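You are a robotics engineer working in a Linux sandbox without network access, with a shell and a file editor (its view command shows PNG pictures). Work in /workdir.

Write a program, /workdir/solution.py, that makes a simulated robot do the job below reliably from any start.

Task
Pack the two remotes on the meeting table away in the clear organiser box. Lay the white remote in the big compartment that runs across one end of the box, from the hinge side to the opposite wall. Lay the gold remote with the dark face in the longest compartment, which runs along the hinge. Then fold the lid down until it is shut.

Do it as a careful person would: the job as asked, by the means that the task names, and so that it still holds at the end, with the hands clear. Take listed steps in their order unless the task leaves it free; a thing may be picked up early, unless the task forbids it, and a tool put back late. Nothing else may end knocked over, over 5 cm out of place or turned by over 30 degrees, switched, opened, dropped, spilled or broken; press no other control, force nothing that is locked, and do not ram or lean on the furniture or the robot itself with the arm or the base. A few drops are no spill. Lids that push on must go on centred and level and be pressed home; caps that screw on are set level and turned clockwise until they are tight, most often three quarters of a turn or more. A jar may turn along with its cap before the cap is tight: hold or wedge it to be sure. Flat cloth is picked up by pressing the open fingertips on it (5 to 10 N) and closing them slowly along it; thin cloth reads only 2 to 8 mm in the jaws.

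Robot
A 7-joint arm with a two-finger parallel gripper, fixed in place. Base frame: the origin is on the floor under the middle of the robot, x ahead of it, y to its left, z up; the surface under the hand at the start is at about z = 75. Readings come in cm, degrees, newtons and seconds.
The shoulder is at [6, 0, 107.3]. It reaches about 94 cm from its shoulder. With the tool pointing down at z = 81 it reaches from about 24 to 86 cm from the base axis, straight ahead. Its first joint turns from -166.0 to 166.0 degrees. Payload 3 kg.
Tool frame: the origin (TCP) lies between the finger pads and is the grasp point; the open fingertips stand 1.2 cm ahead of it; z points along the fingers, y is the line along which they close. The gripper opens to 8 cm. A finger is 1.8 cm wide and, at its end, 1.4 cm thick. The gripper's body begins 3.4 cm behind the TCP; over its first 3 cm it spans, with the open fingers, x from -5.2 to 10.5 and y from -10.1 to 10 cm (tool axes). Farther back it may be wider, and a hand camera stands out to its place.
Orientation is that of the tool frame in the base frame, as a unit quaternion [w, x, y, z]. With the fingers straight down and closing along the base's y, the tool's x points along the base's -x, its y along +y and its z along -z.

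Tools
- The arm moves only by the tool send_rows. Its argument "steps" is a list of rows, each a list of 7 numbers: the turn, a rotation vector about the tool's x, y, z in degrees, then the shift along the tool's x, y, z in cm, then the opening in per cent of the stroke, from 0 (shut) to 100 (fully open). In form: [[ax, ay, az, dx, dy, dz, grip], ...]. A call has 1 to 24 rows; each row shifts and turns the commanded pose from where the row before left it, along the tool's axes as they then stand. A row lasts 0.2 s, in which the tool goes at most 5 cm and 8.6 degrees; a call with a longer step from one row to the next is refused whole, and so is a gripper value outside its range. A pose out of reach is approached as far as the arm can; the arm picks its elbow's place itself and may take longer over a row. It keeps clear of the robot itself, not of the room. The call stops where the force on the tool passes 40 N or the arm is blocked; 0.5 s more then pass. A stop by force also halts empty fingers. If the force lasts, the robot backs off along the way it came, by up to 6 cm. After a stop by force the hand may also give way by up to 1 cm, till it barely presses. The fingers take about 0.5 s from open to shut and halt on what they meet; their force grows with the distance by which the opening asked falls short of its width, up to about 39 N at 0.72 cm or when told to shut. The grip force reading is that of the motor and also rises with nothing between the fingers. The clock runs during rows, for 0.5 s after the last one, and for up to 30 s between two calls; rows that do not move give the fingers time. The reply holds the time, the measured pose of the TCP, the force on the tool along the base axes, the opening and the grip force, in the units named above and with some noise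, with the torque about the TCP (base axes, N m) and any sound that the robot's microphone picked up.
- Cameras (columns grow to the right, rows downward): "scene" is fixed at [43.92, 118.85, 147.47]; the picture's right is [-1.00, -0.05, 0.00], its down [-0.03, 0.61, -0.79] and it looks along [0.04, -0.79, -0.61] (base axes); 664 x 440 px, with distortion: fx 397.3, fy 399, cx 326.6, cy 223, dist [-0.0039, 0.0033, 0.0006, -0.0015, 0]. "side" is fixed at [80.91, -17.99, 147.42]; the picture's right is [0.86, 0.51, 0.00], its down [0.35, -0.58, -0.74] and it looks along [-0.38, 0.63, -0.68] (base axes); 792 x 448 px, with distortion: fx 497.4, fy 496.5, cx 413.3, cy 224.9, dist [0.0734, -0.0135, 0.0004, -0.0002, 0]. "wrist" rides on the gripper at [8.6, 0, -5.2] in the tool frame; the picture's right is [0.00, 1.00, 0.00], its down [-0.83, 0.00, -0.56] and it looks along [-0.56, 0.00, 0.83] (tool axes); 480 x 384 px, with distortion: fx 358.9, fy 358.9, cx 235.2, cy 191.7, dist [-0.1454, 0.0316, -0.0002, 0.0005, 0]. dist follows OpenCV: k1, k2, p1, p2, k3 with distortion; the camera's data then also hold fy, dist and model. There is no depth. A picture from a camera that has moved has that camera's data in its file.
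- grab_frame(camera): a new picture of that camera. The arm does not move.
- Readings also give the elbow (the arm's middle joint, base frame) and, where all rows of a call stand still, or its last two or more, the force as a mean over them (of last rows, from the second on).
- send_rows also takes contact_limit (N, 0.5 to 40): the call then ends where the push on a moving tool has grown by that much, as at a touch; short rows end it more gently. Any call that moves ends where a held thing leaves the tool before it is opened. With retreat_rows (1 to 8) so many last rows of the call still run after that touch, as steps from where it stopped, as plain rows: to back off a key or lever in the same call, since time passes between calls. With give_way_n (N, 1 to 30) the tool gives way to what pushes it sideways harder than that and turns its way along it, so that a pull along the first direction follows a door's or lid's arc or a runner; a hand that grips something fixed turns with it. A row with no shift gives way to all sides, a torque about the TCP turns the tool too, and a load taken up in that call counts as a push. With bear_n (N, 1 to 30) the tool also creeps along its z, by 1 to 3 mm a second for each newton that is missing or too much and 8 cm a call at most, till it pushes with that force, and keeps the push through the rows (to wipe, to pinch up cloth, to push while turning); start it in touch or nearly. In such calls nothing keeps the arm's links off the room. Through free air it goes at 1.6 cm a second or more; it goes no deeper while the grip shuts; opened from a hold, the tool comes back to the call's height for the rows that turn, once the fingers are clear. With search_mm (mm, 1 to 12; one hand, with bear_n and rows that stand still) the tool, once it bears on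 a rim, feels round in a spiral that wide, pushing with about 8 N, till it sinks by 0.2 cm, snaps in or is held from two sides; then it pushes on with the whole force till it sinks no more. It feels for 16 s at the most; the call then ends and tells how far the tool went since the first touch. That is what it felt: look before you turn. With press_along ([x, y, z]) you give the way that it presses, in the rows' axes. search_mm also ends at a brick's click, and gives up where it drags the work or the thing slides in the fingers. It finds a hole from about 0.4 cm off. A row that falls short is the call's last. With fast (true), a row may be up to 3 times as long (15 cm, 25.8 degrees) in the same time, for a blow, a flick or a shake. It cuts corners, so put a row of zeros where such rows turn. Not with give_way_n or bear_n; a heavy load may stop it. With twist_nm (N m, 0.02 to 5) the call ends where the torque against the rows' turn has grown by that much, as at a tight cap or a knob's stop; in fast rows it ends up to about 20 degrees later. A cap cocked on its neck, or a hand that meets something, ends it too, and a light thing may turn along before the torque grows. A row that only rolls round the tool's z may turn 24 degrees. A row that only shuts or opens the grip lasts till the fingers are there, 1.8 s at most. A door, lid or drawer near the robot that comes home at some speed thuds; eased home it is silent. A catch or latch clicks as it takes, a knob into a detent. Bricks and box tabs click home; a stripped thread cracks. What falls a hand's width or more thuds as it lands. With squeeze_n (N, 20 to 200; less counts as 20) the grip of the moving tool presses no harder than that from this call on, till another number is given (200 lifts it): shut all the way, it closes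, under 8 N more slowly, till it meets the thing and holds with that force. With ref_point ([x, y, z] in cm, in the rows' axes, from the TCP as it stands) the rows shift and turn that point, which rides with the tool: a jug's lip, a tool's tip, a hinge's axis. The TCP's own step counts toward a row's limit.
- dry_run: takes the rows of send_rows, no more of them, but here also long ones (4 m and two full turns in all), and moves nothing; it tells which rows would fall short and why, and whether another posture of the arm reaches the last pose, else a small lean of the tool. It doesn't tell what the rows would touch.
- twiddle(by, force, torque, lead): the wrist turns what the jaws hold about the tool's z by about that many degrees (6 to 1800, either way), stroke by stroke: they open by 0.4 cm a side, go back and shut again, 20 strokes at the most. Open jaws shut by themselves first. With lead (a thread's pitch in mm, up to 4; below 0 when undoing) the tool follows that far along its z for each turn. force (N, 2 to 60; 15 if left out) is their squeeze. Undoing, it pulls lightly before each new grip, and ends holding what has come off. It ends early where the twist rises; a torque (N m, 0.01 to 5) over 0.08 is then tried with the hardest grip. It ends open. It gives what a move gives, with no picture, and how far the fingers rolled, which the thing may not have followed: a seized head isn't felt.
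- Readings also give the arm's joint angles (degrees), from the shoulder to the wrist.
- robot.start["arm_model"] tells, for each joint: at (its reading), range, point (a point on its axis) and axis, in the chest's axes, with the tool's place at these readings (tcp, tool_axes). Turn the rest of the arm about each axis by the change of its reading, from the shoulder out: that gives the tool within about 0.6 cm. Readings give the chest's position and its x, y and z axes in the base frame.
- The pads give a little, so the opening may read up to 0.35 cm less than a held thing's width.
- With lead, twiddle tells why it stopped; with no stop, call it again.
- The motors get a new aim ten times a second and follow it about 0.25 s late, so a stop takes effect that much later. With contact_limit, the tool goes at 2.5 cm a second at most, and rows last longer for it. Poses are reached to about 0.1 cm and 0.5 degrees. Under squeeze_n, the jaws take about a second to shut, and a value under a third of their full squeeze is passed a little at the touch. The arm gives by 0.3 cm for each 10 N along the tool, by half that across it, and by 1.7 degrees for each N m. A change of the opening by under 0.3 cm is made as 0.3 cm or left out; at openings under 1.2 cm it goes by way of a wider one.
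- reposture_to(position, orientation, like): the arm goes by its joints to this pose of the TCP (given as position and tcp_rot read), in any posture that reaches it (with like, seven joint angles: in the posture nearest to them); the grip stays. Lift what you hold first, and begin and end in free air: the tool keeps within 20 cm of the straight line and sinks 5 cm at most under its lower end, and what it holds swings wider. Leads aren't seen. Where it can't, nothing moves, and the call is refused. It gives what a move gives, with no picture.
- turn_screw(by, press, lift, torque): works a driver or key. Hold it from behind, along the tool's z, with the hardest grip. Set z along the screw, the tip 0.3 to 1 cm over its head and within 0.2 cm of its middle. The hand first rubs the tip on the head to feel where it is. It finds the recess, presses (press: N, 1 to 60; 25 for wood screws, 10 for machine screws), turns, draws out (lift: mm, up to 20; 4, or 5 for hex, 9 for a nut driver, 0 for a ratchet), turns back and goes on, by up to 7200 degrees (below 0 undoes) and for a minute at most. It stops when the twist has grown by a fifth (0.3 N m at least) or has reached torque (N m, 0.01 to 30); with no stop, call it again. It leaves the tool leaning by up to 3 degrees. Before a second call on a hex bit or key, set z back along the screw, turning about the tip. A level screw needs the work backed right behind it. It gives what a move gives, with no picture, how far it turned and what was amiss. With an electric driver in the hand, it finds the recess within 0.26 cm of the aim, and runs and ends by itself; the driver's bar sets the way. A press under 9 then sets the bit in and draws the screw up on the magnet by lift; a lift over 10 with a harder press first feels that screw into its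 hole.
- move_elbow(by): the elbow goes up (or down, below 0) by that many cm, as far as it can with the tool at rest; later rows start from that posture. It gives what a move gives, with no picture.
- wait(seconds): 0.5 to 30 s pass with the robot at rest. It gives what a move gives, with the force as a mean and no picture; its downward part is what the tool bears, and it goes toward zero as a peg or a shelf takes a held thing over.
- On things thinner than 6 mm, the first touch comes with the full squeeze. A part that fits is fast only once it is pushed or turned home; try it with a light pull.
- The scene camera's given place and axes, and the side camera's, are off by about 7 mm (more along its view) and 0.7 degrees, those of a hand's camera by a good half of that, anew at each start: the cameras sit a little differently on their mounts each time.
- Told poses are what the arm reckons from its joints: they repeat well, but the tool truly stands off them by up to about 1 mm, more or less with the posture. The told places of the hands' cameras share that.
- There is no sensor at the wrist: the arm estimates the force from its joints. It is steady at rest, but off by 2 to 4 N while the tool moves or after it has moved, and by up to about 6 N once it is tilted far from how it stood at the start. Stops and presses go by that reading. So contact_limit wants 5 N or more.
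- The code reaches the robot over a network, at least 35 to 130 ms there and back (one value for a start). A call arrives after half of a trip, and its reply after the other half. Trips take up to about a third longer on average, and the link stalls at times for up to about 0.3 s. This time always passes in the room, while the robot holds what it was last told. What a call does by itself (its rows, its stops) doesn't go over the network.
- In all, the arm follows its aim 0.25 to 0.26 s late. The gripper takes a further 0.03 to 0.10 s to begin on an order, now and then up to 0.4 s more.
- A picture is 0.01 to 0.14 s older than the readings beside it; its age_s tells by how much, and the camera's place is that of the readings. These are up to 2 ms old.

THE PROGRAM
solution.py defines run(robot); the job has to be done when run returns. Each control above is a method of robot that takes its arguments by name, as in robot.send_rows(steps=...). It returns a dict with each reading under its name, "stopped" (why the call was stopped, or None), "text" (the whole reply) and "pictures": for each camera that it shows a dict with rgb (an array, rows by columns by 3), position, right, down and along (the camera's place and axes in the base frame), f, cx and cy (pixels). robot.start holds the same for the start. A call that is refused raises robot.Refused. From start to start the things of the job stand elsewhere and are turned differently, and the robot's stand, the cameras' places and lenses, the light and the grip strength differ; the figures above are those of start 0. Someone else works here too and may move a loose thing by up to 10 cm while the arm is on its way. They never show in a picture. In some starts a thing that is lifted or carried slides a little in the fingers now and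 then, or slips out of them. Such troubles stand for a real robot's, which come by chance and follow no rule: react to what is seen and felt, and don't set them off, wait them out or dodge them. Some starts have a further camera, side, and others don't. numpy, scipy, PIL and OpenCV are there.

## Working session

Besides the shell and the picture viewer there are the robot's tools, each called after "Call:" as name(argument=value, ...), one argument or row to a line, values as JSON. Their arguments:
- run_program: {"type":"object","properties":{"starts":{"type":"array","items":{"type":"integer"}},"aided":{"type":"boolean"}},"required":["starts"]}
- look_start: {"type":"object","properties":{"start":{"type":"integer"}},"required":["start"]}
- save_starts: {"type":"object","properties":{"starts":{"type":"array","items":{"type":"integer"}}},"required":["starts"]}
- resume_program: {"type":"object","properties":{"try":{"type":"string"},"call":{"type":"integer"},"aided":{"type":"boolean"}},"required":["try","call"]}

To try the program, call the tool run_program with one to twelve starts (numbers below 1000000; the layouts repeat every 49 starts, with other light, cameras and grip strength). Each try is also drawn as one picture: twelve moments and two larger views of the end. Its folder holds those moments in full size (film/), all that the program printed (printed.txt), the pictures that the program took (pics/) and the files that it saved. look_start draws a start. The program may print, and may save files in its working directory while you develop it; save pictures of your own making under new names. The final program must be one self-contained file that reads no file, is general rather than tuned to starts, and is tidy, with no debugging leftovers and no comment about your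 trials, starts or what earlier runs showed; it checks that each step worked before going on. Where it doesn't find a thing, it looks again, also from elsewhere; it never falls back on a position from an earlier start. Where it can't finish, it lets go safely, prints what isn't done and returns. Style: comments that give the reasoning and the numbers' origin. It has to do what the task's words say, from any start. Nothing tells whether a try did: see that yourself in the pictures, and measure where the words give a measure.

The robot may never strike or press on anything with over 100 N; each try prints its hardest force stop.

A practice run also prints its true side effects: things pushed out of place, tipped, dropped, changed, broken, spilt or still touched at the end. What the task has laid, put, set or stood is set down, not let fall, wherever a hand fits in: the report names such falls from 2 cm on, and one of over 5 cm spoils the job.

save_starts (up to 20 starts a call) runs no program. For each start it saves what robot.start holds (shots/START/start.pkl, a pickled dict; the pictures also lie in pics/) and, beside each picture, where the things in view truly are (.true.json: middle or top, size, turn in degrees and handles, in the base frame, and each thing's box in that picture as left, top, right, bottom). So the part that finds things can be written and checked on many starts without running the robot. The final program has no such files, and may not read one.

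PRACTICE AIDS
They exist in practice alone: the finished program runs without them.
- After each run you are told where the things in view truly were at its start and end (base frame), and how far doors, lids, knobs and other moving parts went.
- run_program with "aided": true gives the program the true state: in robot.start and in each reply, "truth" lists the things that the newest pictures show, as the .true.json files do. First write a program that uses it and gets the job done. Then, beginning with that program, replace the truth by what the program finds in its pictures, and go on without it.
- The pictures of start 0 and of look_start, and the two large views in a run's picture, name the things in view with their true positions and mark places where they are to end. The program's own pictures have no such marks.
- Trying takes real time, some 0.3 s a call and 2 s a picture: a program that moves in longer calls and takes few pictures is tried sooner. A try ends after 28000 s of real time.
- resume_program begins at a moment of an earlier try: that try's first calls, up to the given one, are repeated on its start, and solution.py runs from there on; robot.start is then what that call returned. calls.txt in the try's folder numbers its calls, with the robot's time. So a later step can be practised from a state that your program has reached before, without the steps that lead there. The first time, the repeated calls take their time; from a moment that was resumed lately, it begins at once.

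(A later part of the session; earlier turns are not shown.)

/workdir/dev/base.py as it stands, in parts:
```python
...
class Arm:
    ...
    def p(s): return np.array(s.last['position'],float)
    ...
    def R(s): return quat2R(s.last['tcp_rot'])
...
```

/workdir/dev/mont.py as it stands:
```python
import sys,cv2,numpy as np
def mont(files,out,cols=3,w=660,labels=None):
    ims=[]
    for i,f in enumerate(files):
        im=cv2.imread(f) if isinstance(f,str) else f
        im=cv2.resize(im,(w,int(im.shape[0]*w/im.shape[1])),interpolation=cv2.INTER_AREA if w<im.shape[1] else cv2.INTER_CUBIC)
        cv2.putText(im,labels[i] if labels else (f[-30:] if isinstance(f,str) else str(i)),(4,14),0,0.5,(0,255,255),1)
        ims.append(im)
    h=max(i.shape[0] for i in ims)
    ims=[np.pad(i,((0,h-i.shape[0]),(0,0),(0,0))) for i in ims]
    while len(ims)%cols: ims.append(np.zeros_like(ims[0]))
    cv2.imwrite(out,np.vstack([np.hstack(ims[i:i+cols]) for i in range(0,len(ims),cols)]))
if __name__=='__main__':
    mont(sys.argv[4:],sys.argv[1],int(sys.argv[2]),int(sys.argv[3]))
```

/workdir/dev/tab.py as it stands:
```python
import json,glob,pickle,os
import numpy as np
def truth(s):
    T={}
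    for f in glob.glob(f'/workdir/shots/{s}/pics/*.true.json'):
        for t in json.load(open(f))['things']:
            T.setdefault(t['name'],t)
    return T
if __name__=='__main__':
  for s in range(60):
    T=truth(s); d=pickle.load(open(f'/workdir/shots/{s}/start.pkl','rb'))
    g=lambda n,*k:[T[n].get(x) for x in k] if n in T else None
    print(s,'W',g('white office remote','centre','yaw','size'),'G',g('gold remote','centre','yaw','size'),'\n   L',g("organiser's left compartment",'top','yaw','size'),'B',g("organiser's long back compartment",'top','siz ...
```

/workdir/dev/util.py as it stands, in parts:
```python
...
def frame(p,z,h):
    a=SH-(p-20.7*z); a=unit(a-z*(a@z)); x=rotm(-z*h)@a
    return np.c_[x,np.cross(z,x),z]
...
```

Call:
run_program(
  starts=[2,8,15,16,25,28,35,41],
  aided=true,
)

```text
start 2: the program ran to its end; ended at 23 s after 17 calls; force stops 0; side effects: none; picture: runs/013_start2/film.png
truly, at the start (base frame, cm): white office remote middle [62.4, 63.9, 75.9], turned 102.0 degrees; organiser's left compartment top [58.7, 42.7, 75.2], turned -90.0 degrees; gold remote middle [37.1, 12.2, 75.9], turned -60.0 degrees; organiser's long back compartment top [63.2, 25.8, 75.2], turned -90.0 degrees; organiser lid middle [69.1, 31.0, 90.4], turned to 86.0 degrees (shut 0.0, open 191.0)
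truly, at the end (base frame, cm): white office remote middle [62.4, 63.9, 75.9], turned 102.0 degrees; organiser's left compartment top [58.7, 42.7, 75.2], turned -90.0 degrees; gold remote middle [37.1, 12.2, 75.9], turned -60.0 degrees; organiser's long back compartment top [63.2, 25.8, 75.2], turned -90.0 degrees; organiser lid middle [69.1, 31.0, 90.4], turned to 86.0 degrees (shut 0.0, open 191.0); clean key middle [35.2, 11.1, 76.9], slid to -0.0 (shut 0.0, open 0.1); quiet key middle [36.0, 11.5, 76.9], slid to -0.0 (shut 0.0, open 0.1); lock key middle [35.7, 10.1, 76.9], slid to -0.0 (shut 0.0, open 0.1); timer key middle [34.6, 12.0, 76.9], slid to -0.0 (shut 0.0, open 0.1); light key middle [36.6, 10.5, 76.9], slid to -0.0 (shut 0.0, open 0.1); eco key middle [35.4, 12.5, 76.9], slid to -0.0 (shut 0.0, open 0.1); sleep key middle [36.8, 12.0, 76.9], slid to -0.0 (shut 0.0, open 0.1); plus key middle [34.7, 9.7, 76.9], slid to -0.0 (shut 0.0, open 0.1); minus key middle [33.8, 11.3, 76.9], slid to -0.0 (shut 0.0, open 0.1); turbo key middle [37.4, 11.0, 76.9], slid to -0.0 (shut 0.0, open 0.1); swing key middle [36.2, 13.0, 76.9], slid to -0.0 (shut 0.0, open 0.1)
truly, parts that move: organiser lid turns from 0 (shut) to 191 (open) degrees: 86 at the start, 86 to 86 on the way, 86 at the end; organiser latch turns from 0 (shut) to 80 (open) degrees: 26 at the start, 26 to 26 on the way, 26 at the end; minus key slides from 0 (shut) to 1 (open) mm: -0 at the start, -0 to -0 on the way, -0 at the end; power key slides from 0 (shut) to 1 (open) mm: -0 at the start, -0 to -0 on the way, -0 at the end; plus key slides from 0 (shut) to 1 (open) mm: -0 at the start, -0 to -0 on the way, -0 at the end; mode key slides from 0 (shut) to 1 (open) mm: -0 at the start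, -0 to -0 on the way, -0 at the end; fan key slides from 0 (shut) to 1 (open) mm: -0 at the start, -0 to -0 on the way, -0 at the end; swing key slides from 0 (shut) to 1 (open) mm: -0 at the start, -0 to -0 on the way, -0 at the end
{'stopped': None, 'text': 'would fall short: row 2, 3, 4, 5 (row 2: the arm is stretched; short by 11.8 cm and 0.0 degrees; another posture of the arm reaches the last pose)', 'would fall short': 'row 2, 3, 4, 5 (row 2: the arm is stretched; short by 11.8 cm and 0.0 degrees; another posture of the arm reaches the last pose)', 'pictures': {}}
every row is in reach

start 8: the program ran to its end; ended at 24 s after 17 calls; force stops 0; side effects: none; picture: runs/013_start8/film.png
truly, at the start (base frame, cm): white office remote middle [49.0, 72.7, 75.9], turned -76.0 degrees; organiser's left compartment top [53.7, 42.7, 75.2], turned -90.0 degrees; gold remote middle [30.8, 7.8, 75.9], turned -71.0 degrees; organiser's long back compartment top [58.2, 25.8, 75.2], turned -90.0 degrees; organiser lid middle [64.1, 31.0, 90.4], turned to 86.0 degrees (shut 0.0, open 191.0)
truly, at the end (base frame, cm): white office remote middle [49.0, 72.7, 75.9], turned -76.0 degrees; organiser's left compartment top [53.7, 42.7, 75.2], turned -90.0 degrees; gold remote middle [30.8, 7.8, 75.9], turned -71.0 degrees; organiser's long back compartment top [58.2, 25.8, 75.2], turned -90.0 degrees; organiser lid middle [64.1, 31.0, 90.4], turned to 86.0 degrees (shut 0.0, open 191.0); clean key middle [28.7, 7.0, 76.9], slid to -0.0 (shut 0.0, open 0.1); quiet key middle [29.6, 7.4, 76.9], slid to -0.0 (shut 0.0, open 0.1); timer key middle [28.3, 8.1, 76.9], slid to -0.0 (shut 0.0, open 0.1); lock key middle [29.1, 6.0, 76.9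], slid to -0.0 (shut 0.0, open 0.1); eco key middle [29.2, 8.4, 76.9], slid to -0.0 (shut 0.0, open 0.1); light key middle [30.0, 6.3, 76.9], slid to -0.0 (shut 0.0, open 0.1); sleep key middle [30.5, 7.7, 76.9], slid to -0.0 (shut 0.0, open 0.1); minus key middle [27.3, 7.5, 76.9], slid to -0.0 (shut 0.0, open 0.1); plus key middle [27.9, 5.8, 76.9], slid to -0.0 (shut 0.0, open 0.1); swing key middle [30.1, 8.8, 76.9], slid to -0.0 (shut 0.0, open 0.1); turbo key middle [30.9, 6.6, 76.9], slid to -0.0 (shut 0.0, open 0.1)
truly, parts that move: organiser lid turns from 0 (shut) to 191 (open) degrees: 86 at the start, 86 to 86 on the way, 86 at the end; organiser latch turns from 0 (shut) to 80 (open) degrees: 26 at the start, 26 to 26 on the way, 26 at the end; mode key slides from 0 (shut) to 1 (open) mm: -0 at the start, -0 to -0 on the way, -0 at the end; power key slides from 0 (shut) to 1 (open) mm: -0 at the start, -0 to -0 on the way, -0 at the end; fan key slides from 0 (shut) to 1 (open) mm: -0 at the start, -0 to -0 on the way, -0 at the end; minus key slides from 0 (shut) to 1 (open) mm: -0 at the start, -0 to -0 on the way, -0 at the end; lock key slides from 0 (shut) to 1 (open) mm: -0 at the start, -0 to -0 on the way, -0 at the end; light key slides from 0 (shut) to 1 (open) mm: -0 at the start, -0 to -0 on the way, -0 at the end
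{'stopped': None, 'text': 'would fall short: row 2, 3, 4, 5 (row 2: the arm is stretched; short by 6.7 cm and 0.0 degrees; another posture of the arm reaches the last pose)', 'would fall short': 'row 2, 3, 4, 5 (row 2: the arm is stretched; short by 6.7 cm and 0.0 degrees; another posture of the arm reaches the last pose)', 'pictures': {}}
every row is in reach

start 15: the program ran to its end; ended at 26 s after 17 calls; force stops 0; side effects: none; picture: runs/013_start15/film.png
truly, at the start (base frame, cm): white office remote middle [14.7, 74.5, 75.9], turned 6.0 degrees; organiser's left compartment top [42.3, 53.7, 75.2], turned 0.0 degrees; gold remote middle [57.7, 27.7, 75.9], turned 90.0 degrees; organiser's long back compartment top [59.2, 58.2, 75.2], turned 0.0 degrees; organiser lid middle [54.0, 64.1, 90.4], turned to 86.0 degrees (shut 0.0, open 191.0); mode key middle [56.9, 26.6, 76.9], slid to -0.0 (shut 0.0, open 0.1); fan key middle [56.9, 27.7, 76.9], slid to -0.0 (shut 0.0, open 0.1); power key middle [56.9, 28.9, 76.9], slid to -0.0 (shut 0.0, open 0.1)
truly, at the end (base frame, cm): white office remote middle [14.7, 74.5, 75.9], turned 6.0 degrees; organiser's left compartment top [42.3, 53.7, 75.2], turned 0.0 degrees; gold remote middle [57.7, 27.7, 75.9], turned 90.0 degrees; organiser's long back compartment top [59.2, 58.2, 75.2], turned 0.0 degrees; organiser lid middle [54.0, 64.1, 90.4], turned to 86.0 degrees (shut 0.0, open 191.0); fan key middle [56.9, 27.7, 76.9], slid to -0.0 (shut 0.0, open 0.1); mode key middle [56.9, 26.6, 76.9], slid to -0.0 (shut 0.0, open 0.1); power key middle [56.9, 28.9, 76.9], slid to -0.0 (shut 0.0, open 0.1); sleep key middle [58.0, 27.7, 76.9], slid to -0.0 (shut 0.0, open 0.1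); swing key middle [58.0, 26.5, 76.9], slid to -0.0 (shut 0.0, open 0.1); turbo key middle [58.1, 28.8, 76.9], slid to -0.0 (shut 0.0, open 0.1); quiet key middle [59.0, 27.7, 76.9], slid to -0.0 (shut 0.0, open 0.1); eco key middle [59.0, 26.5, 76.9], slid to -0.0 (shut 0.0, open 0.1); light key middle [59.0, 28.8, 76.9], slid to -0.0 (shut 0.0, open 0.1); clean key middle [59.9, 27.7, 76.9], slid to -0.0 (shut 0.0, open 0.1); timer key middle [59.9, 26.5, 76.9], slid to -0.0 (shut 0.0, open 0.1)
truly, parts that move: organiser lid turns from 0 (shut) to 191 (open) degrees: 86 at the start, 86 to 86 on the way, 86 at the end; mode key slides from 0 (shut) to 1 (open) mm: -0 at the start, -0 to -0 on the way, -0 at the end; fan key slides from 0 (shut) to 1 (open) mm: -0 at the start, -0 to -0 on the way, -0 at the end; power key slides from 0 (shut) to 1 (open) mm: -0 at the start, -0 to -0 on the way, -0 at the end; organiser latch turns from 0 (shut) to 80 (open) degrees: 26 at the start, 26 to 26 on the way, 26 at the end; plus key slides from 0 (shut) to 1 (open) mm: -0 at the start, -0 to -0 on the way, -0 at the end; minus key slides from 0 (shut) to 1 (open) mm: -0 at the start, -0 to -0 on the way, -0 at the end; turbo key slides from 0 (shut) to 1 (open) mm: -0 at the start, -0 to -0 on the way, -0 at the end
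{'stopped': None, 'text': 'would fall short: row 2, 3, 4, 5 (row 2: the arm is stretched; short by 35.2 cm and 0.0 degrees; another posture of the arm reaches the last pose)', 'would fall short': 'row 2, 3, 4, 5 (row 2: the arm is stretched; short by 35.2 cm and 0.0 degrees; another posture of the arm reaches the last pose)', 'pictures': {}}
every row is in reach

start 16: the program ran to its end; ended at 22 s after 17 calls; force stops 0; side effects: none; picture: runs/013_start16/film.png
truly, at the start (base frame, cm): white office remote middle [77.8, 48.0, 75.9], turned -34.0 degrees; organiser's left compartment top [58.7, 47.7, 75.2], turned -90.0 degrees; gold remote middle [41.0, 40.2, 75.9], turned -161.0 degrees; organiser's long back compartment top [63.2, 30.8, 75.2], turned -90.0 degrees; organiser lid middle [69.1, 36.0, 90.4], turned to 86.0 degrees (shut 0.0, open 191.0); organiser latch middle [67.0, 36.0, 101.0], turned to 26.0 degrees (shut 0.0, open 80.0)
truly, at the end (base frame, cm): white office remote middle [77.8, 48.0, 75.9], turned -34.0 degrees; organiser's left compartment top [58.7, 47.7, 75.2], turned -90.0 degrees; gold remote middle [41.0, 40.2, 75.9], turned -161.0 degrees; organiser's long back compartment top [63.2, 30.8, 75.2], turned -90.0 degrees; organiser lid middle [69.1, 36.0, 90.4], turned to 86.0 degrees (shut 0.0, open 191.0); organiser latch middle [67.0, 36.0, 101.0], turned to 26.0 degrees (shut 0.0, open 80.0); fan key middle [41.3, 39.4, 76.9], slid to -0.0 (shut 0.0, open 0.1); mode key middle [42.3, 39.8, 76.9], slid to -0.0 (shut 0.0, open 0.1); power key middle [40.2, 39.1, 76.9], slid to -0.0 (shut 0.0, open 0.1); sleep key middle [40.9, 40.5, 76.9], slid to -0.0 (shut 0.0, open 0.1); swing key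 middle [42.0, 40.9, 76.9], slid to -0.0 (shut 0.0, open 0.1); turbo key middle [39.8, 40.2, 76.9], slid to -0.0 (shut 0.0, open 0.1); quiet key middle [40.6, 41.4, 76.9], slid to -0.0 (shut 0.0, open 0.1); eco key middle [41.7, 41.8, 76.9], slid to -0.0 (shut 0.0, open 0.1); light key middle [39.5, 41.1, 76.9], slid to -0.0 (shut 0.0, open 0.1); clean key middle [40.3, 42.3, 76.9], slid to -0.0 (shut 0.0, open 0.1)
truly, parts that move: organiser lid turns from 0 (shut) to 191 (open) degrees: 86 at the start, 86 to 86 on the way, 86 at the end; organiser latch turns from 0 (shut) to 80 (open) degrees: 26 at the start, 26 to 26 on the way, 26 at the end; mode key slides from 0 (shut) to 1 (open) mm: -0 at the start, -0 to -0 on the way, -0 at the end; minus key slides from 0 (shut) to 1 (open) mm: -0 at the start, -0 to -0 on the way, -0 at the end; fan key slides from 0 (shut) to 1 (open) mm: -0 at the start, -0 to -0 on the way, -0 at the end; plus key slides from 0 (shut) to 1 (open) mm: -0 at the start, -0 to -0 on the way, -0 at the end; power key slides from 0 (shut) to 1 (open) mm: -0 at the start, -0 to -0 on the way, -0 at the end; eco key slides from 0 (shut) to 1 (open) mm: -0 at the start, -0 to -0 on the way, -0 at the end
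{'stopped': None, 'text': 'would fall short: row 2, 3, 5 (row 2: the arm is stretched; short by 19.9 cm and 0.0 degrees; another posture of the arm reaches the last pose)', 'would fall short': 'row 2, 3, 5 (row 2: the arm is stretched; short by 19.9 cm and 0.0 degrees; another posture of the arm reaches the last pose)', 'pictures': {}}
every row is in reach

start 25: the program ran to its end; ended at 23 s after 17 calls; force stops 0; side effects: none; picture: runs/013_start25/film.png
truly, at the start (base frame, cm): white office remote middle [2.8, 69.7, 75.9], turned 140.0 degrees; organiser's left compartment top [14.8, 68.2, 75.2], turned -45.0 degrees; gold remote middle [19.7, 27.8, 75.9], turned -153.0 degrees; organiser's long back compartment top [29.9, 59.4, 75.2], turned -45.0 degrees; organiser lid middle [30.5, 67.3, 90.4], turned to 86.0 degrees (shut 0.0, open 191.0); organiser latch middle [29.0, 65.8, 101.0], turned to 26.0 degrees (shut 0.0, open 80.0)
truly, at the end (base frame, cm): white office remote middle [2.8, 69.7, 75.9], turned 140.0 degrees; organiser's left compartment top [14.8, 68.2, 75.2], turned -45.0 degrees; gold remote middle [19.7, 27.8, 75.9], turned -153.0 degrees; organiser's long back compartment top [29.9, 59.4, 75.2], turned -45.0 degrees; organiser lid middle [30.5, 67.3, 90.4], turned to 86.0 degrees (shut 0.0, open 191.0); fan key middle [20.1, 27.1, 76.9], slid to -0.0 (shut 0.0, open 0.1); power key middle [19.1, 26.6, 76.9], slid to -0.0 (shut 0.0, open 0.1); mode key middle [21.1, 27.6, 76.9], slid to -0.0 (shut 0.0, open 0.1); sleep key middle [19.6, 28.1, 76.9], slid to -0.0 (shut 0.0, open 0.1); turbo key middle [18.5, 27.6, 76.9], slid to -0.0 (shut 0.0, open 0.1); swing key middle [20.6, 28.6, 76.9],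 slid to -0.0 (shut 0.0, open 0.1); quiet key middle [19.1, 29.0, 76.9], slid to -0.0 (shut 0.0, open 0.1); light key middle [18.1, 28.4, 76.9], slid to -0.0 (shut 0.0, open 0.1); eco key middle [20.1, 29.5, 76.9], slid to -0.0 (shut 0.0, open 0.1); clean key middle [18.7, 29.8, 76.9], slid to -0.0 (shut 0.0, open 0.1); lock key middle [17.7, 29.3, 76.9], slid to -0.0 (shut 0.0, open 0.1)
truly, parts that move: organiser lid turns from 0 (shut) to 191 (open) degrees: 86 at the start, 86 to 86 on the way, 86 at the end; organiser latch turns from 0 (shut) to 80 (open) degrees: 26 at the start, 26 to 26 on the way, 26 at the end; minus key slides from 0 (shut) to 1 (open) mm: -0 at the start, -0 to -0 on the way, -0 at the end; mode key slides from 0 (shut) to 1 (open) mm: -0 at the start, -0 to -0 on the way, -0 at the end; power key slides from 0 (shut) to 1 (open) mm: -0 at the start, -0 to -0 on the way, -0 at the end; fan key slides from 0 (shut) to 1 (open) mm: -0 at the start, -0 to -0 on the way, -0 at the end; plus key slides from 0 (shut) to 1 (open) mm: -0 at the start, -0 to -0 on the way, -0 at the end; timer key slides from 0 (shut) to 1 (open) mm: -0 at the start, -0 to -0 on the way, -0 at the end
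{'stopped': None, 'text': 'would fall short: row 2, 5 (row 2: the arm is stretched; short by 1.0 cm and 0.0 degrees; another posture of the arm reaches the last pose)', 'would fall short': 'row 2, 5 (row 2: the arm is stretched; short by 1.0 cm and 0.0 degrees; another posture of the arm reaches the last pose)', 'pictures': {}}
every row is in reach

start 28: the program ran to its end; ended at 27 s after 17 calls; force stops 0; side effects: none; picture: runs/013_start28/film.png
truly, at the start (base frame, cm): white office remote middle [59.5, -41.7, 75.9], turned 164.0 degrees; organiser's left compartment top [37.7, -53.7, 75.2], turned 180.0 degrees; gold remote middle [16.4, -30.5, 75.9], turned -156.0 degrees; organiser's long back compartment top [20.8, -58.2, 75.2], turned 180.0 degrees; organiser lid middle [26.0, -64.1, 90.4], turned to 86.0 degrees (shut 0.0, open 191.0)
truly, at the end (base frame, cm): white office remote middle [59.5, -41.7, 75.9], turned 164.0 degrees; organiser's left compartment top [37.7, -53.7, 75.2], turned 180.0 degrees; gold remote middle [16.4, -30.5, 75.9], turned -156.0 degrees; organiser's long back compartment top [20.8, -58.2, 75.2], turned 180.0 degrees; organiser lid middle [26.0, -64.1, 90.4], turned to 86.0 degrees (shut 0.0, open 191.0); clean key middle [15.5, -28.4, 76.9], slid to -0.0 (shut 0.0, open 0.1); quiet key middle [15.9, -29.3, 76.9], slid to -0.0 (shut 0.0, open 0.1); timer key middle [16.5, -28.0, 76.9], slid to -0.0 (shut 0.0, open 0.1); lock key middle [14.4, -28.9, 76.9], slid to -0.0 (shut 0.0, open 0.1); eco key middle [16.9, -28.8, 76.9], slid to -0.0 (shut 0.0, open 0.1); light key middle [14.8, -29.8, 76.9], slid to -0.0 (shut 0.0, open 0.1); minus key middle [15.9, -27.1, 76.9], slid to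 -0.0 (shut 0.0, open 0.1); plus key middle [14.2, -27.8, 76.9], slid to -0.0 (shut 0.0, open 0.1); sleep key middle [16.3, -30.2, 76.9], slid to -0.0 (shut 0.0, open 0.1); swing key middle [17.3, -29.7, 76.9], slid to -0.0 (shut 0.0, open 0.1); turbo key middle [15.2, -30.6, 76.9], slid to -0.0 (shut 0.0, open 0.1)
truly, parts that move: organiser lid turns from 0 (shut) to 191 (open) degrees: 86 at the start, 86 to 86 on the way, 86 at the end; organiser latch turns from 0 (shut) to 80 (open) degrees: 26 at the start, 26 to 26 on the way, 26 at the end; plus key slides from 0 (shut) to 1 (open) mm: -0 at the start, -0 to -0 on the way, -0 at the end; fan key slides from 0 (shut) to 1 (open) mm: -0 at the start, -0 to -0 on the way, -0 at the end; power key slides from 0 (shut) to 1 (open) mm: -0 at the start, -0 to -0 on the way, -0 at the end; light key slides from 0 (shut) to 1 (open) mm: -0 at the start, -0 to -0 on the way, -0 at the end; minus key slides from 0 (shut) to 1 (open) mm: -0 at the start, -0 to -0 on the way, -0 at the end; mode key slides from 0 (shut) to 1 (open) mm: -0 at the start, -0 to -0 on the way, -0 at the end
{'stopped': None, 'text': 'would fall short: row 2, 3, 5 (row 2: the arm is stretched; short by 10.6 cm and 0.0 degrees; another posture of the arm reaches the last pose)', 'would fall short': 'row 2, 3, 5 (row 2: the arm is stretched; short by 10.6 cm and 0.0 degrees; another posture of the arm reaches the last pose)', 'pictures': {}}
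every row is in reach

start 35: the program ran to its end; ended at 24 s after 17 calls; force stops 0; side effects: none; picture: runs/013_start35/film.png
truly, at the start (base frame, cm): white office remote middle [52.6, 78.2, 75.9], turned 149.0 degrees; organiser's left compartment top [58.7, 47.7, 75.2], turned -90.0 degrees; gold remote middle [37.4, 23.5, 75.9], turned -180.0 degrees; organiser's long back compartment top [63.2, 30.8, 75.2], turned -90.0 degrees; organiser lid middle [69.1, 36.0, 90.4], turned to 86.0 degrees (shut 0.0, open 191.0); organiser latch middle [67.0, 36.0, 101.0], turned to 26.0 degrees (shut 0.0, open 80.0); mode key middle [38.6, 22.7, 76.9], slid to -0.0 (shut 0.0, open 0.1); swing key middle [38.5, 23.9, 76.9], slid to -0.0 (shut 0.0, open 0.1); fan key middle [37.4, 22.7, 76.9], slid to -0.0 (shut 0.0, open 0.1); sleep key middle [37.4, 23.8, 76.9], slid to -0.0 (shut 0.0, open 0.1); eco key middle [38.5, 24.8, 76.9], slid to -0.0 (shut 0.0, open 0.1); power key middle [36.3, 22.7, 76.9], slid to -0.0 (shut 0.0, open 0.1); quiet key middle [37.4, 24.8, 76.9], slid to -0.0 (shut 0.0, open 0.1); turbo key middle [36.2, 23.8, 76.9], slid to -0.0 (shut 0.0, open 0.1); timer key middle [38.5, 25.8, 76.9], slid to -0.0 (shut 0.0, open 0.1); light key middle [36.2, 24.8, 76.9], slid to -0.0 (shut 0.0, open 0.1)
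truly, at the end (base frame, cm): white office remote middle [52.6, 78.2, 75.9], turned 149.0 degrees; organiser's left compartment top [58.7, 47.7, 75.2], turned -90.0 degrees; gold remote middle [37.4, 23.5, 75.9], turned -180.0 degrees; organiser's long back compartment top [63.2, 30.8, 75.2], turned -90.0 degrees; organiser lid middle [69.1, 36.0, 90.4], turned to 86.0 degrees (shut 0.0, open 191.0); fan key middle [37.4, 22.7, 76.9], slid to -0.0 (shut 0.0, open 0.1); power key middle [36.3, 22.7, 76.9], slid to -0.0 (shut 0.0, open 0.1); mode key middle [38.6, 22.7, 76.9], slid to -0.0 (shut 0.0, open 0.1); sleep key middle [37.4, 23.8, 76.9], slid to -0.0 (shut 0.0, open 0.1); turbo key middle [36.2, 23.8, 76.9], slid to -0.0 (shut 0.0, open 0.1); swing key middle [38.5, 23.9, 76.9], slid to -0.0 (shut 0.0, open 0.1); quiet key middle [37.4, 24.8, 76.9], slid to -0.0 (shut 0.0, open 0.1); light key middle [36.2, 24.8, 76.9], slid to -0.0 (shut 0.0, open 0.1); eco key middle [38.5, 24.8, 76.9], slid to -0.0 (shut 0.0, open 0.1); clean key middle [37.4, 25.7, 76.9], slid to -0.0 (shut 0.0, open 0.1); lock key middle [36.2, 25.7, 76.9], slid to -0.0 (shut 0.0, open 0.1)
truly, parts that move: organiser lid turns from 0 (shut) to 191 (open) degrees: 86 at the start, 86 to 86 on the way, 86 at the end; organiser latch turns from 0 (shut) to 80 (open) degrees: 26 at the start, 26 to 26 on the way, 26 at the end; mode key slides from 0 (shut) to 1 (open) mm: -0 at the start, -0 to -0 on the way, -0 at the end; swing key slides from 0 (shut) to 1 (open) mm: -0 at the start, -0 to -0 on the way, -0 at the end; fan key slides from 0 (shut) to 1 (open) mm: -0 at the start, -0 to -0 on the way, -0 at the end; sleep key slides from 0 (shut) to 1 (open) mm: -0 at the start,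 -0 to -0 on the way, -0 at the end; eco key slides from 0 (shut) to 1 (open) mm: -0 at the start, -0 to -0 on the way, -0 at the end; power key slides from 0 (shut) to 1 (open) mm: -0 at the start, -0 to -0 on the way, -0 at the end
{'stopped': None, 'text': 'would fall short: row 2, 3, 5 (row 2: the arm is stretched; short by 8.7 cm and 0.0 degrees; another posture of the arm reaches the last pose)', 'would fall short': 'row 2, 3, 5 (row 2: the arm is stretched; short by 8.7 cm and 0.0 degrees; another posture of the arm reaches the last pose)', 'pictures': {}}
every row is in reach

start 41: the program ran to its end; ended at 30 s after 17 calls; force stops 0; side effects: none; picture: runs/013_start41/film.png
truly, at the start (base frame, cm): white office remote middle [21.0, 69.8, 75.9], turned 106.0 degrees; organiser's left compartment top [53.7, 50.5, 75.2], turned -45.0 degrees; gold remote middle [55.1, 13.5, 75.9], turned -151.0 degrees; organiser's long back compartment top [68.8, 41.8, 75.2], turned -45.0 degrees; organiser lid middle [69.4, 49.6, 90.4], turned to 86.0 degrees (shut 0.0, open 191.0); power key middle [54.5, 12.2, 76.9], slid to -0.0 (shut 0.0, open 0.1); fan key middle [55.5, 12.8, 76.9], slid to -0.0 (shut 0.0, open 0.1); plus key middle [52.7, 16.0, 76.9], slid to -0.0 (shut 0.0, open 0.1); mode key middle [56.5, 13.3, 76.9], slid to -0.0 (shut 0.0, open 0.1); minus key middle [54.3, 16.8, 76.9], slid to -0.0 (shut 0.0, open 0.1)
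truly, at the end (base frame, cm): white office remote middle [21.0, 69.8, 75.9], turned 106.0 degrees; organiser's left compartment top [53.7, 50.5, 75.2], turned -45.0 degrees; gold remote middle [55.1, 13.5, 75.9], turned -151.0 degrees; organiser's long back compartment top [68.8, 41.8, 75.2], turned -45.0 degrees; organiser lid middle [69.4, 49.6, 90.4], turned to 86.0 degrees (shut 0.0, open 191.0); fan key middle [55.5, 12.8, 76.9], slid to -0.0 (shut 0.0, open 0.1); power key middle [54.5, 12.2, 76.9], slid to -0.0 (shut 0.0, open 0.1); mode key middle [56.5, 13.3, 76.9], slid to -0.0 (shut 0.0, open 0.1); sleep key middle [55.0, 13.8, 76.9], slid to -0.0 (shut 0.0, open 0.1); turbo key middle [54.0, 13.2, 76.9], slid to -0.0 (shut 0.0, open 0.1); swing key middle [56.0, 14.3, 76.9], slid to -0.0 (shut 0.0, open 0.1); quiet key middle [54.5, 14.6, 76.9], slid to -0.0 (shut 0.0, open 0.1); light key middle [53.5, 14.0, 76.9], slid to -0.0 (shut 0.0, open 0.1); eco key middle [55.5, 15.1, 76.9], slid to -0.0 (shut 0.0, open 0.1); clean key middle [54.1, 15.4, 76.9], slid to -0.0 (shut 0.0, open 0.1); lock key middle [53.1, 14.9, 76.9], slid to -0.0 (shut 0.0, open 0.1)
truly, parts that move: organiser lid turns from 0 (shut) to 191 (open) degrees: 86 at the start, 86 to 86 on the way, 86 at the end; power key slides from 0 (shut) to 1 (open) mm: -0 at the start, -0 to -0 on the way, -0 at the end; fan key slides from 0 (shut) to 1 (open) mm: -0 at the start, -0 to -0 on the way, -0 at the end; plus key slides from 0 (shut) to 1 (open) mm: -0 at the start, -0 to -0 on the way, -0 at the end; mode key slides from 0 (shut) to 1 (open) mm: -0 at the start, -0 to -0 on the way, -0 at the end; minus key slides from 0 (shut) to 1 (open) mm: -0 at the start, -0 to -0 on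 the way, -0 at the end; organiser latch turns from 0 (shut) to 80 (open) degrees: 26 at the start, 26 to 26 on the way, 26 at the end; swing key slides from 0 (shut) to 1 (open) mm: -0 at the start, -0 to -0 on the way, -0 at the end
{'stopped': None, 'text': 'would fall short: row 5 (row 5: joint 2, 7 at its end (1 is at the shoulder); short by 0.2 cm and 66.0 degrees; another posture of the arm reaches the last pose)', 'would fall short': 'row 5 (row 5: joint 2, 7 at its end (1 is at the shoulder); short by 0.2 cm and 66.0 degrees; another posture of the arm reaches the last pose)', 'pictures': {}}
every row is in reach
```

```bash
cd /workdir/dev; python3 - <<'E'
import pickle
from mont import mont
ims=[];lab=[]
for s in (2,16,25,41):
    for n in ('b0','b1','b2','w0','g1'):
        ims.append(pickle.load(open(f'../runs/013_start{s}/{n}.pkl','rb'))['rgb'][:,:,::-1].copy()); lab.append(f'{s} {n}')
mont(ims,'m1.png',5,390,lab)
E
```

```text
(no output)
```

View /workdir/dev/m1.png

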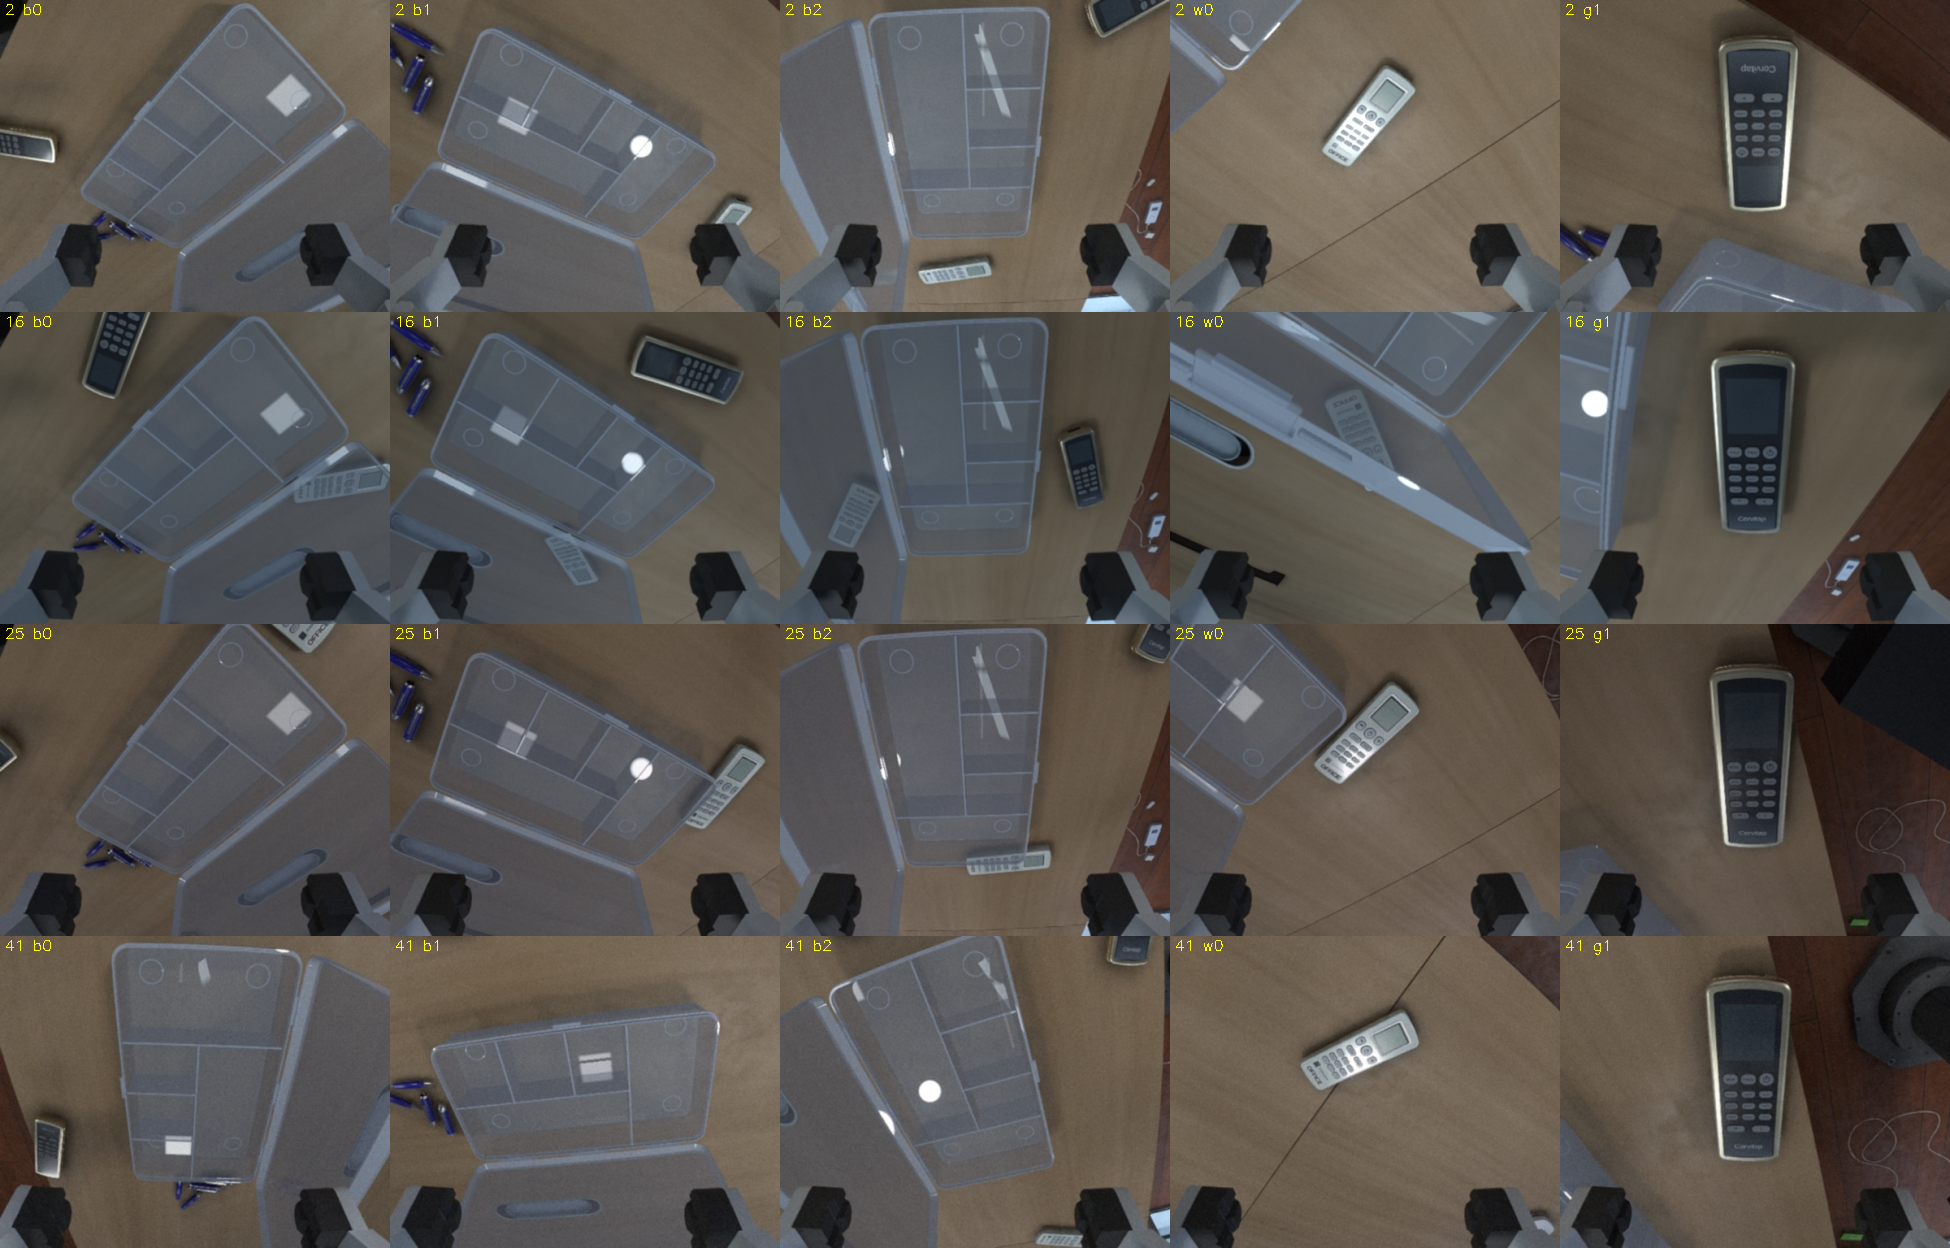

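```bash
cd /workdir/dev; mkdir -p src; cat > src/00_head.py <<'E'
"""Pack two remotes into the clear organiser box and fold its lid shut.

Lengths are in cm and angles in degrees.  The box frame has its origin on the
floor under the middle of the box, u from the front wall to the hinge, v along
the hinge towards the big compartment, and z as in the base frame.
"""
import itertools
import re
from collections import namedtuple

import cv2
import numpy as np
from scipy.optimize import least_squares
from scipy.spatial.transform import Rotation

UP = np.array([0.0, 0.0, 1.0])
TABLE = 75.0
SHOULDER = np.array([6.0, 0.0, 107.3])


class GiveUp(Exception):
    """The job cannot be carried on safely."""


def unit(v):
    return np.asarray(v, float) / np.linalg.norm(v)


def turn(vector):
    """Rotation matrix of a rotation vector."""
    return Rotation.from_rotvec(vector, degrees=True).as_matrix()


def turn_between(a, b):
    """Rotation vector that takes the axes a to the axes b, in a's axes."""
    return Rotation.from_matrix(a.T @ b).as_rotvec(degrees=True)


def wrap(angle, span=360):
    return (angle + span / 2) % span - span / 2


def bearing(v):
    return np.degrees(np.arctan2(v[1], v[0]))


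class Pose(namedtuple("Pose", "p R")):
    """A frame: its origin p and its axes as the columns of R."""

    def __call__(self, points):
        return self.p + np.asarray(points, float) @ self.R.T

    def __matmul__(self, other):
        return Pose(self(other.p), self.R @ other.R)

    def local(self, points):
        return (np.asarray(points, float) - self.p) @ self.R

    def inverse(self):
        return Pose(-self.p @ self.R, self.R.T)

    def moved(self, shift):
        return Pose(self.p + shift, self.R)

    @property
    def yaw(self):
        return bearing(self.R[:, 0])


def level(x, y, z, yaw):
    return Pose(np.array([x, y, z], float), turn(yaw * UP))


def grid(*axes):
    return np.array(list(itertools.product(*axes)), float)
E
cat > data.py <<'E'
import pickle,glob,numpy as np,json
from tab import truth
def boxtruth(T):
    L=np.array(T["organiser's left compartment"]['top']); K=np.array(T["organiser's long back compartment"]['top'])
    a=T["organiser's left compartment"]['yaw']+90; u=np.array([np.cos(np.radians(a)),np.sin(np.radians(a))]); v=np.array([-u[1],u[0]])
    c=(L[:2]-.25*u-11.7*v+K[:2]-4.75*u+5.2*v+np.array(T['organiser lid']['pivot'][:2])-10.35*u)/3
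    return c[0],c[1],a
def start(s): return pickle.load(open(f'/workdir/shots/{s}/start.pkl','rb'))
def load(*parts):
    g={}
    exec(compile(''.join(open(f).read()+'\n\n' for f in sorted(glob.glob('/workdir/dev/src/*.py'))),'sol','exec'),g)
    return g
E
python3 - <<'E'
from data import *
for s in range(60):
    d=start(s); T=truth(s)
    zs={T[n].get('centre',T[n].get('top'))[2] for n in ('white office remote','gold remote',"organiser's left compartment") if n in T}
    if zs!={75.9,75.2} or T['organiser lid']['now']!=86: print(s,zs,T['organiser lid']['now'])
    if s<12: print(s,[(k,p['rgb'].shape,round(p['f']),np.round(p['position']).tolist()) for k,p in d['pictures'].items()])
print(sum('side' in start(s)['pictures'] for s in range(60)))
print({k:v for k,v in d['pictures']['wrist'].items() if k!='rgb'})
E
```

```text
0 [('scene', (440, 664, 3), 397, [44.0, 119.0, 147.0]), ('wrist', (384, 480, 3), 359, [40.0, 13.0, 120.0]), ('side', (448, 792, 3), 497, [81.0, -18.0, 147.0])]
1 [('scene', (440, 664, 3), 595, [-22.0, 54.0, 199.0]), ('wrist', (384, 480, 3), 359, [35.0, -3.0, 126.0]), ('side', (448, 792, 3), 400, [41.0, 108.0, 145.0])]
2 [('scene', (440, 664, 3), 595, [31.0, -55.0, 179.0]), ('wrist', (384, 480, 3), 359, [16.0, 50.0, 122.0]), ('side', (448, 792, 3), 597, [28.0, 129.0, 179.0])]
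3 [('scene', (440, 664, 3), 396, [-2.0, 82.0, 150.0]), ('wrist', (384, 480, 3), 359, [38.0, 28.0, 122.0]), ('side', (448, 792, 3), 597, [-80.0, 79.0, 182.0])]
4 [('scene', (440, 664, 3), 404, [9.0, 97.0, 150.0]), ('wrist', (384, 480, 3), 359, [45.0, -2.0, 127.0]), ('side', (448, 792, 3), 597, [-47.0, 56.0, 176.0])]
5 [('scene', (440, 664, 3), 514, [59.0, -34.0, 147.0]), ('wrist', (384, 480, 3), 359, [30.0, 27.0, 125.0]), ('side', (448, 792, 3), 434, [40.0, 95.0, 168.0])]
6 [('scene', (440, 664, 3), 595, [-45.0, 85.0, 178.0]), ('wrist', (384, 480, 3), 359, [28.0, 38.0, 128.0]), ('side', (448, 792, 3), 414, [48.0, 109.0, 156.0])]
7 [('scene', (440, 664, 3), 544, [-11.0, 51.0, 167.0]), ('wrist', (384, 480, 3), 359, [36.0, 26.0, 120.0]), ('side', (448, 792, 3), 597, [-1.0, 107.0, 194.0])]
8 [('scene', (440, 664, 3), 440, [-2.0, 104.0, 151.0]), ('wrist', (384, 480, 3), 359, [7.0, 43.0, 124.0]), ('side', (448, 792, 3), 597, [19.0, -64.0, 170.0])]
9 [('scene', (440, 664, 3), 595, [-61.0, 46.0, 162.0]), ('wrist', (384, 480, 3), 359, [22.0, 30.0, 122.0]), ('side', (448, 792, 3), 597, [73.0, -54.0, 170.0])]
10 [('scene', (440, 664, 3), 485, [-15.0, 48.0, 157.0]), ('wrist', (384, 480, 3), 359, [30.0, 3.0, 119.0]), ('side', (448, 792, 3), 449, [83.0, 92.0, 157.0])]
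11 [('scene', (440, 664, 3), 432, [-2.0, 77.0, 148.0]), ('wrist', (384, 480, 3), 359, [35.0, -9.0, 119.0]), ('side', (448, 792, 3), 597, [55.0, -25.0, 172.0])]
60
{'position': array([ 25.08,  20.87, 119.7 ]), 'right': array([ 3.0e-04,  1.0e+00, -1.7e-03]), 'down': array([8.265e-01, 8.000e-04, 5.629e-01]), 'along': array([ 0.5629, -0.0016, -0.8265]), 'f': 358.9, 'cx': 235.2, 'cy': 191.7, 'fy': 358.9, 'dist': array([-0.1454,  0.0316, -0.0002,  0.0005,  0.    ]), 'model': 'radial', 'age_s': 0.048}
```

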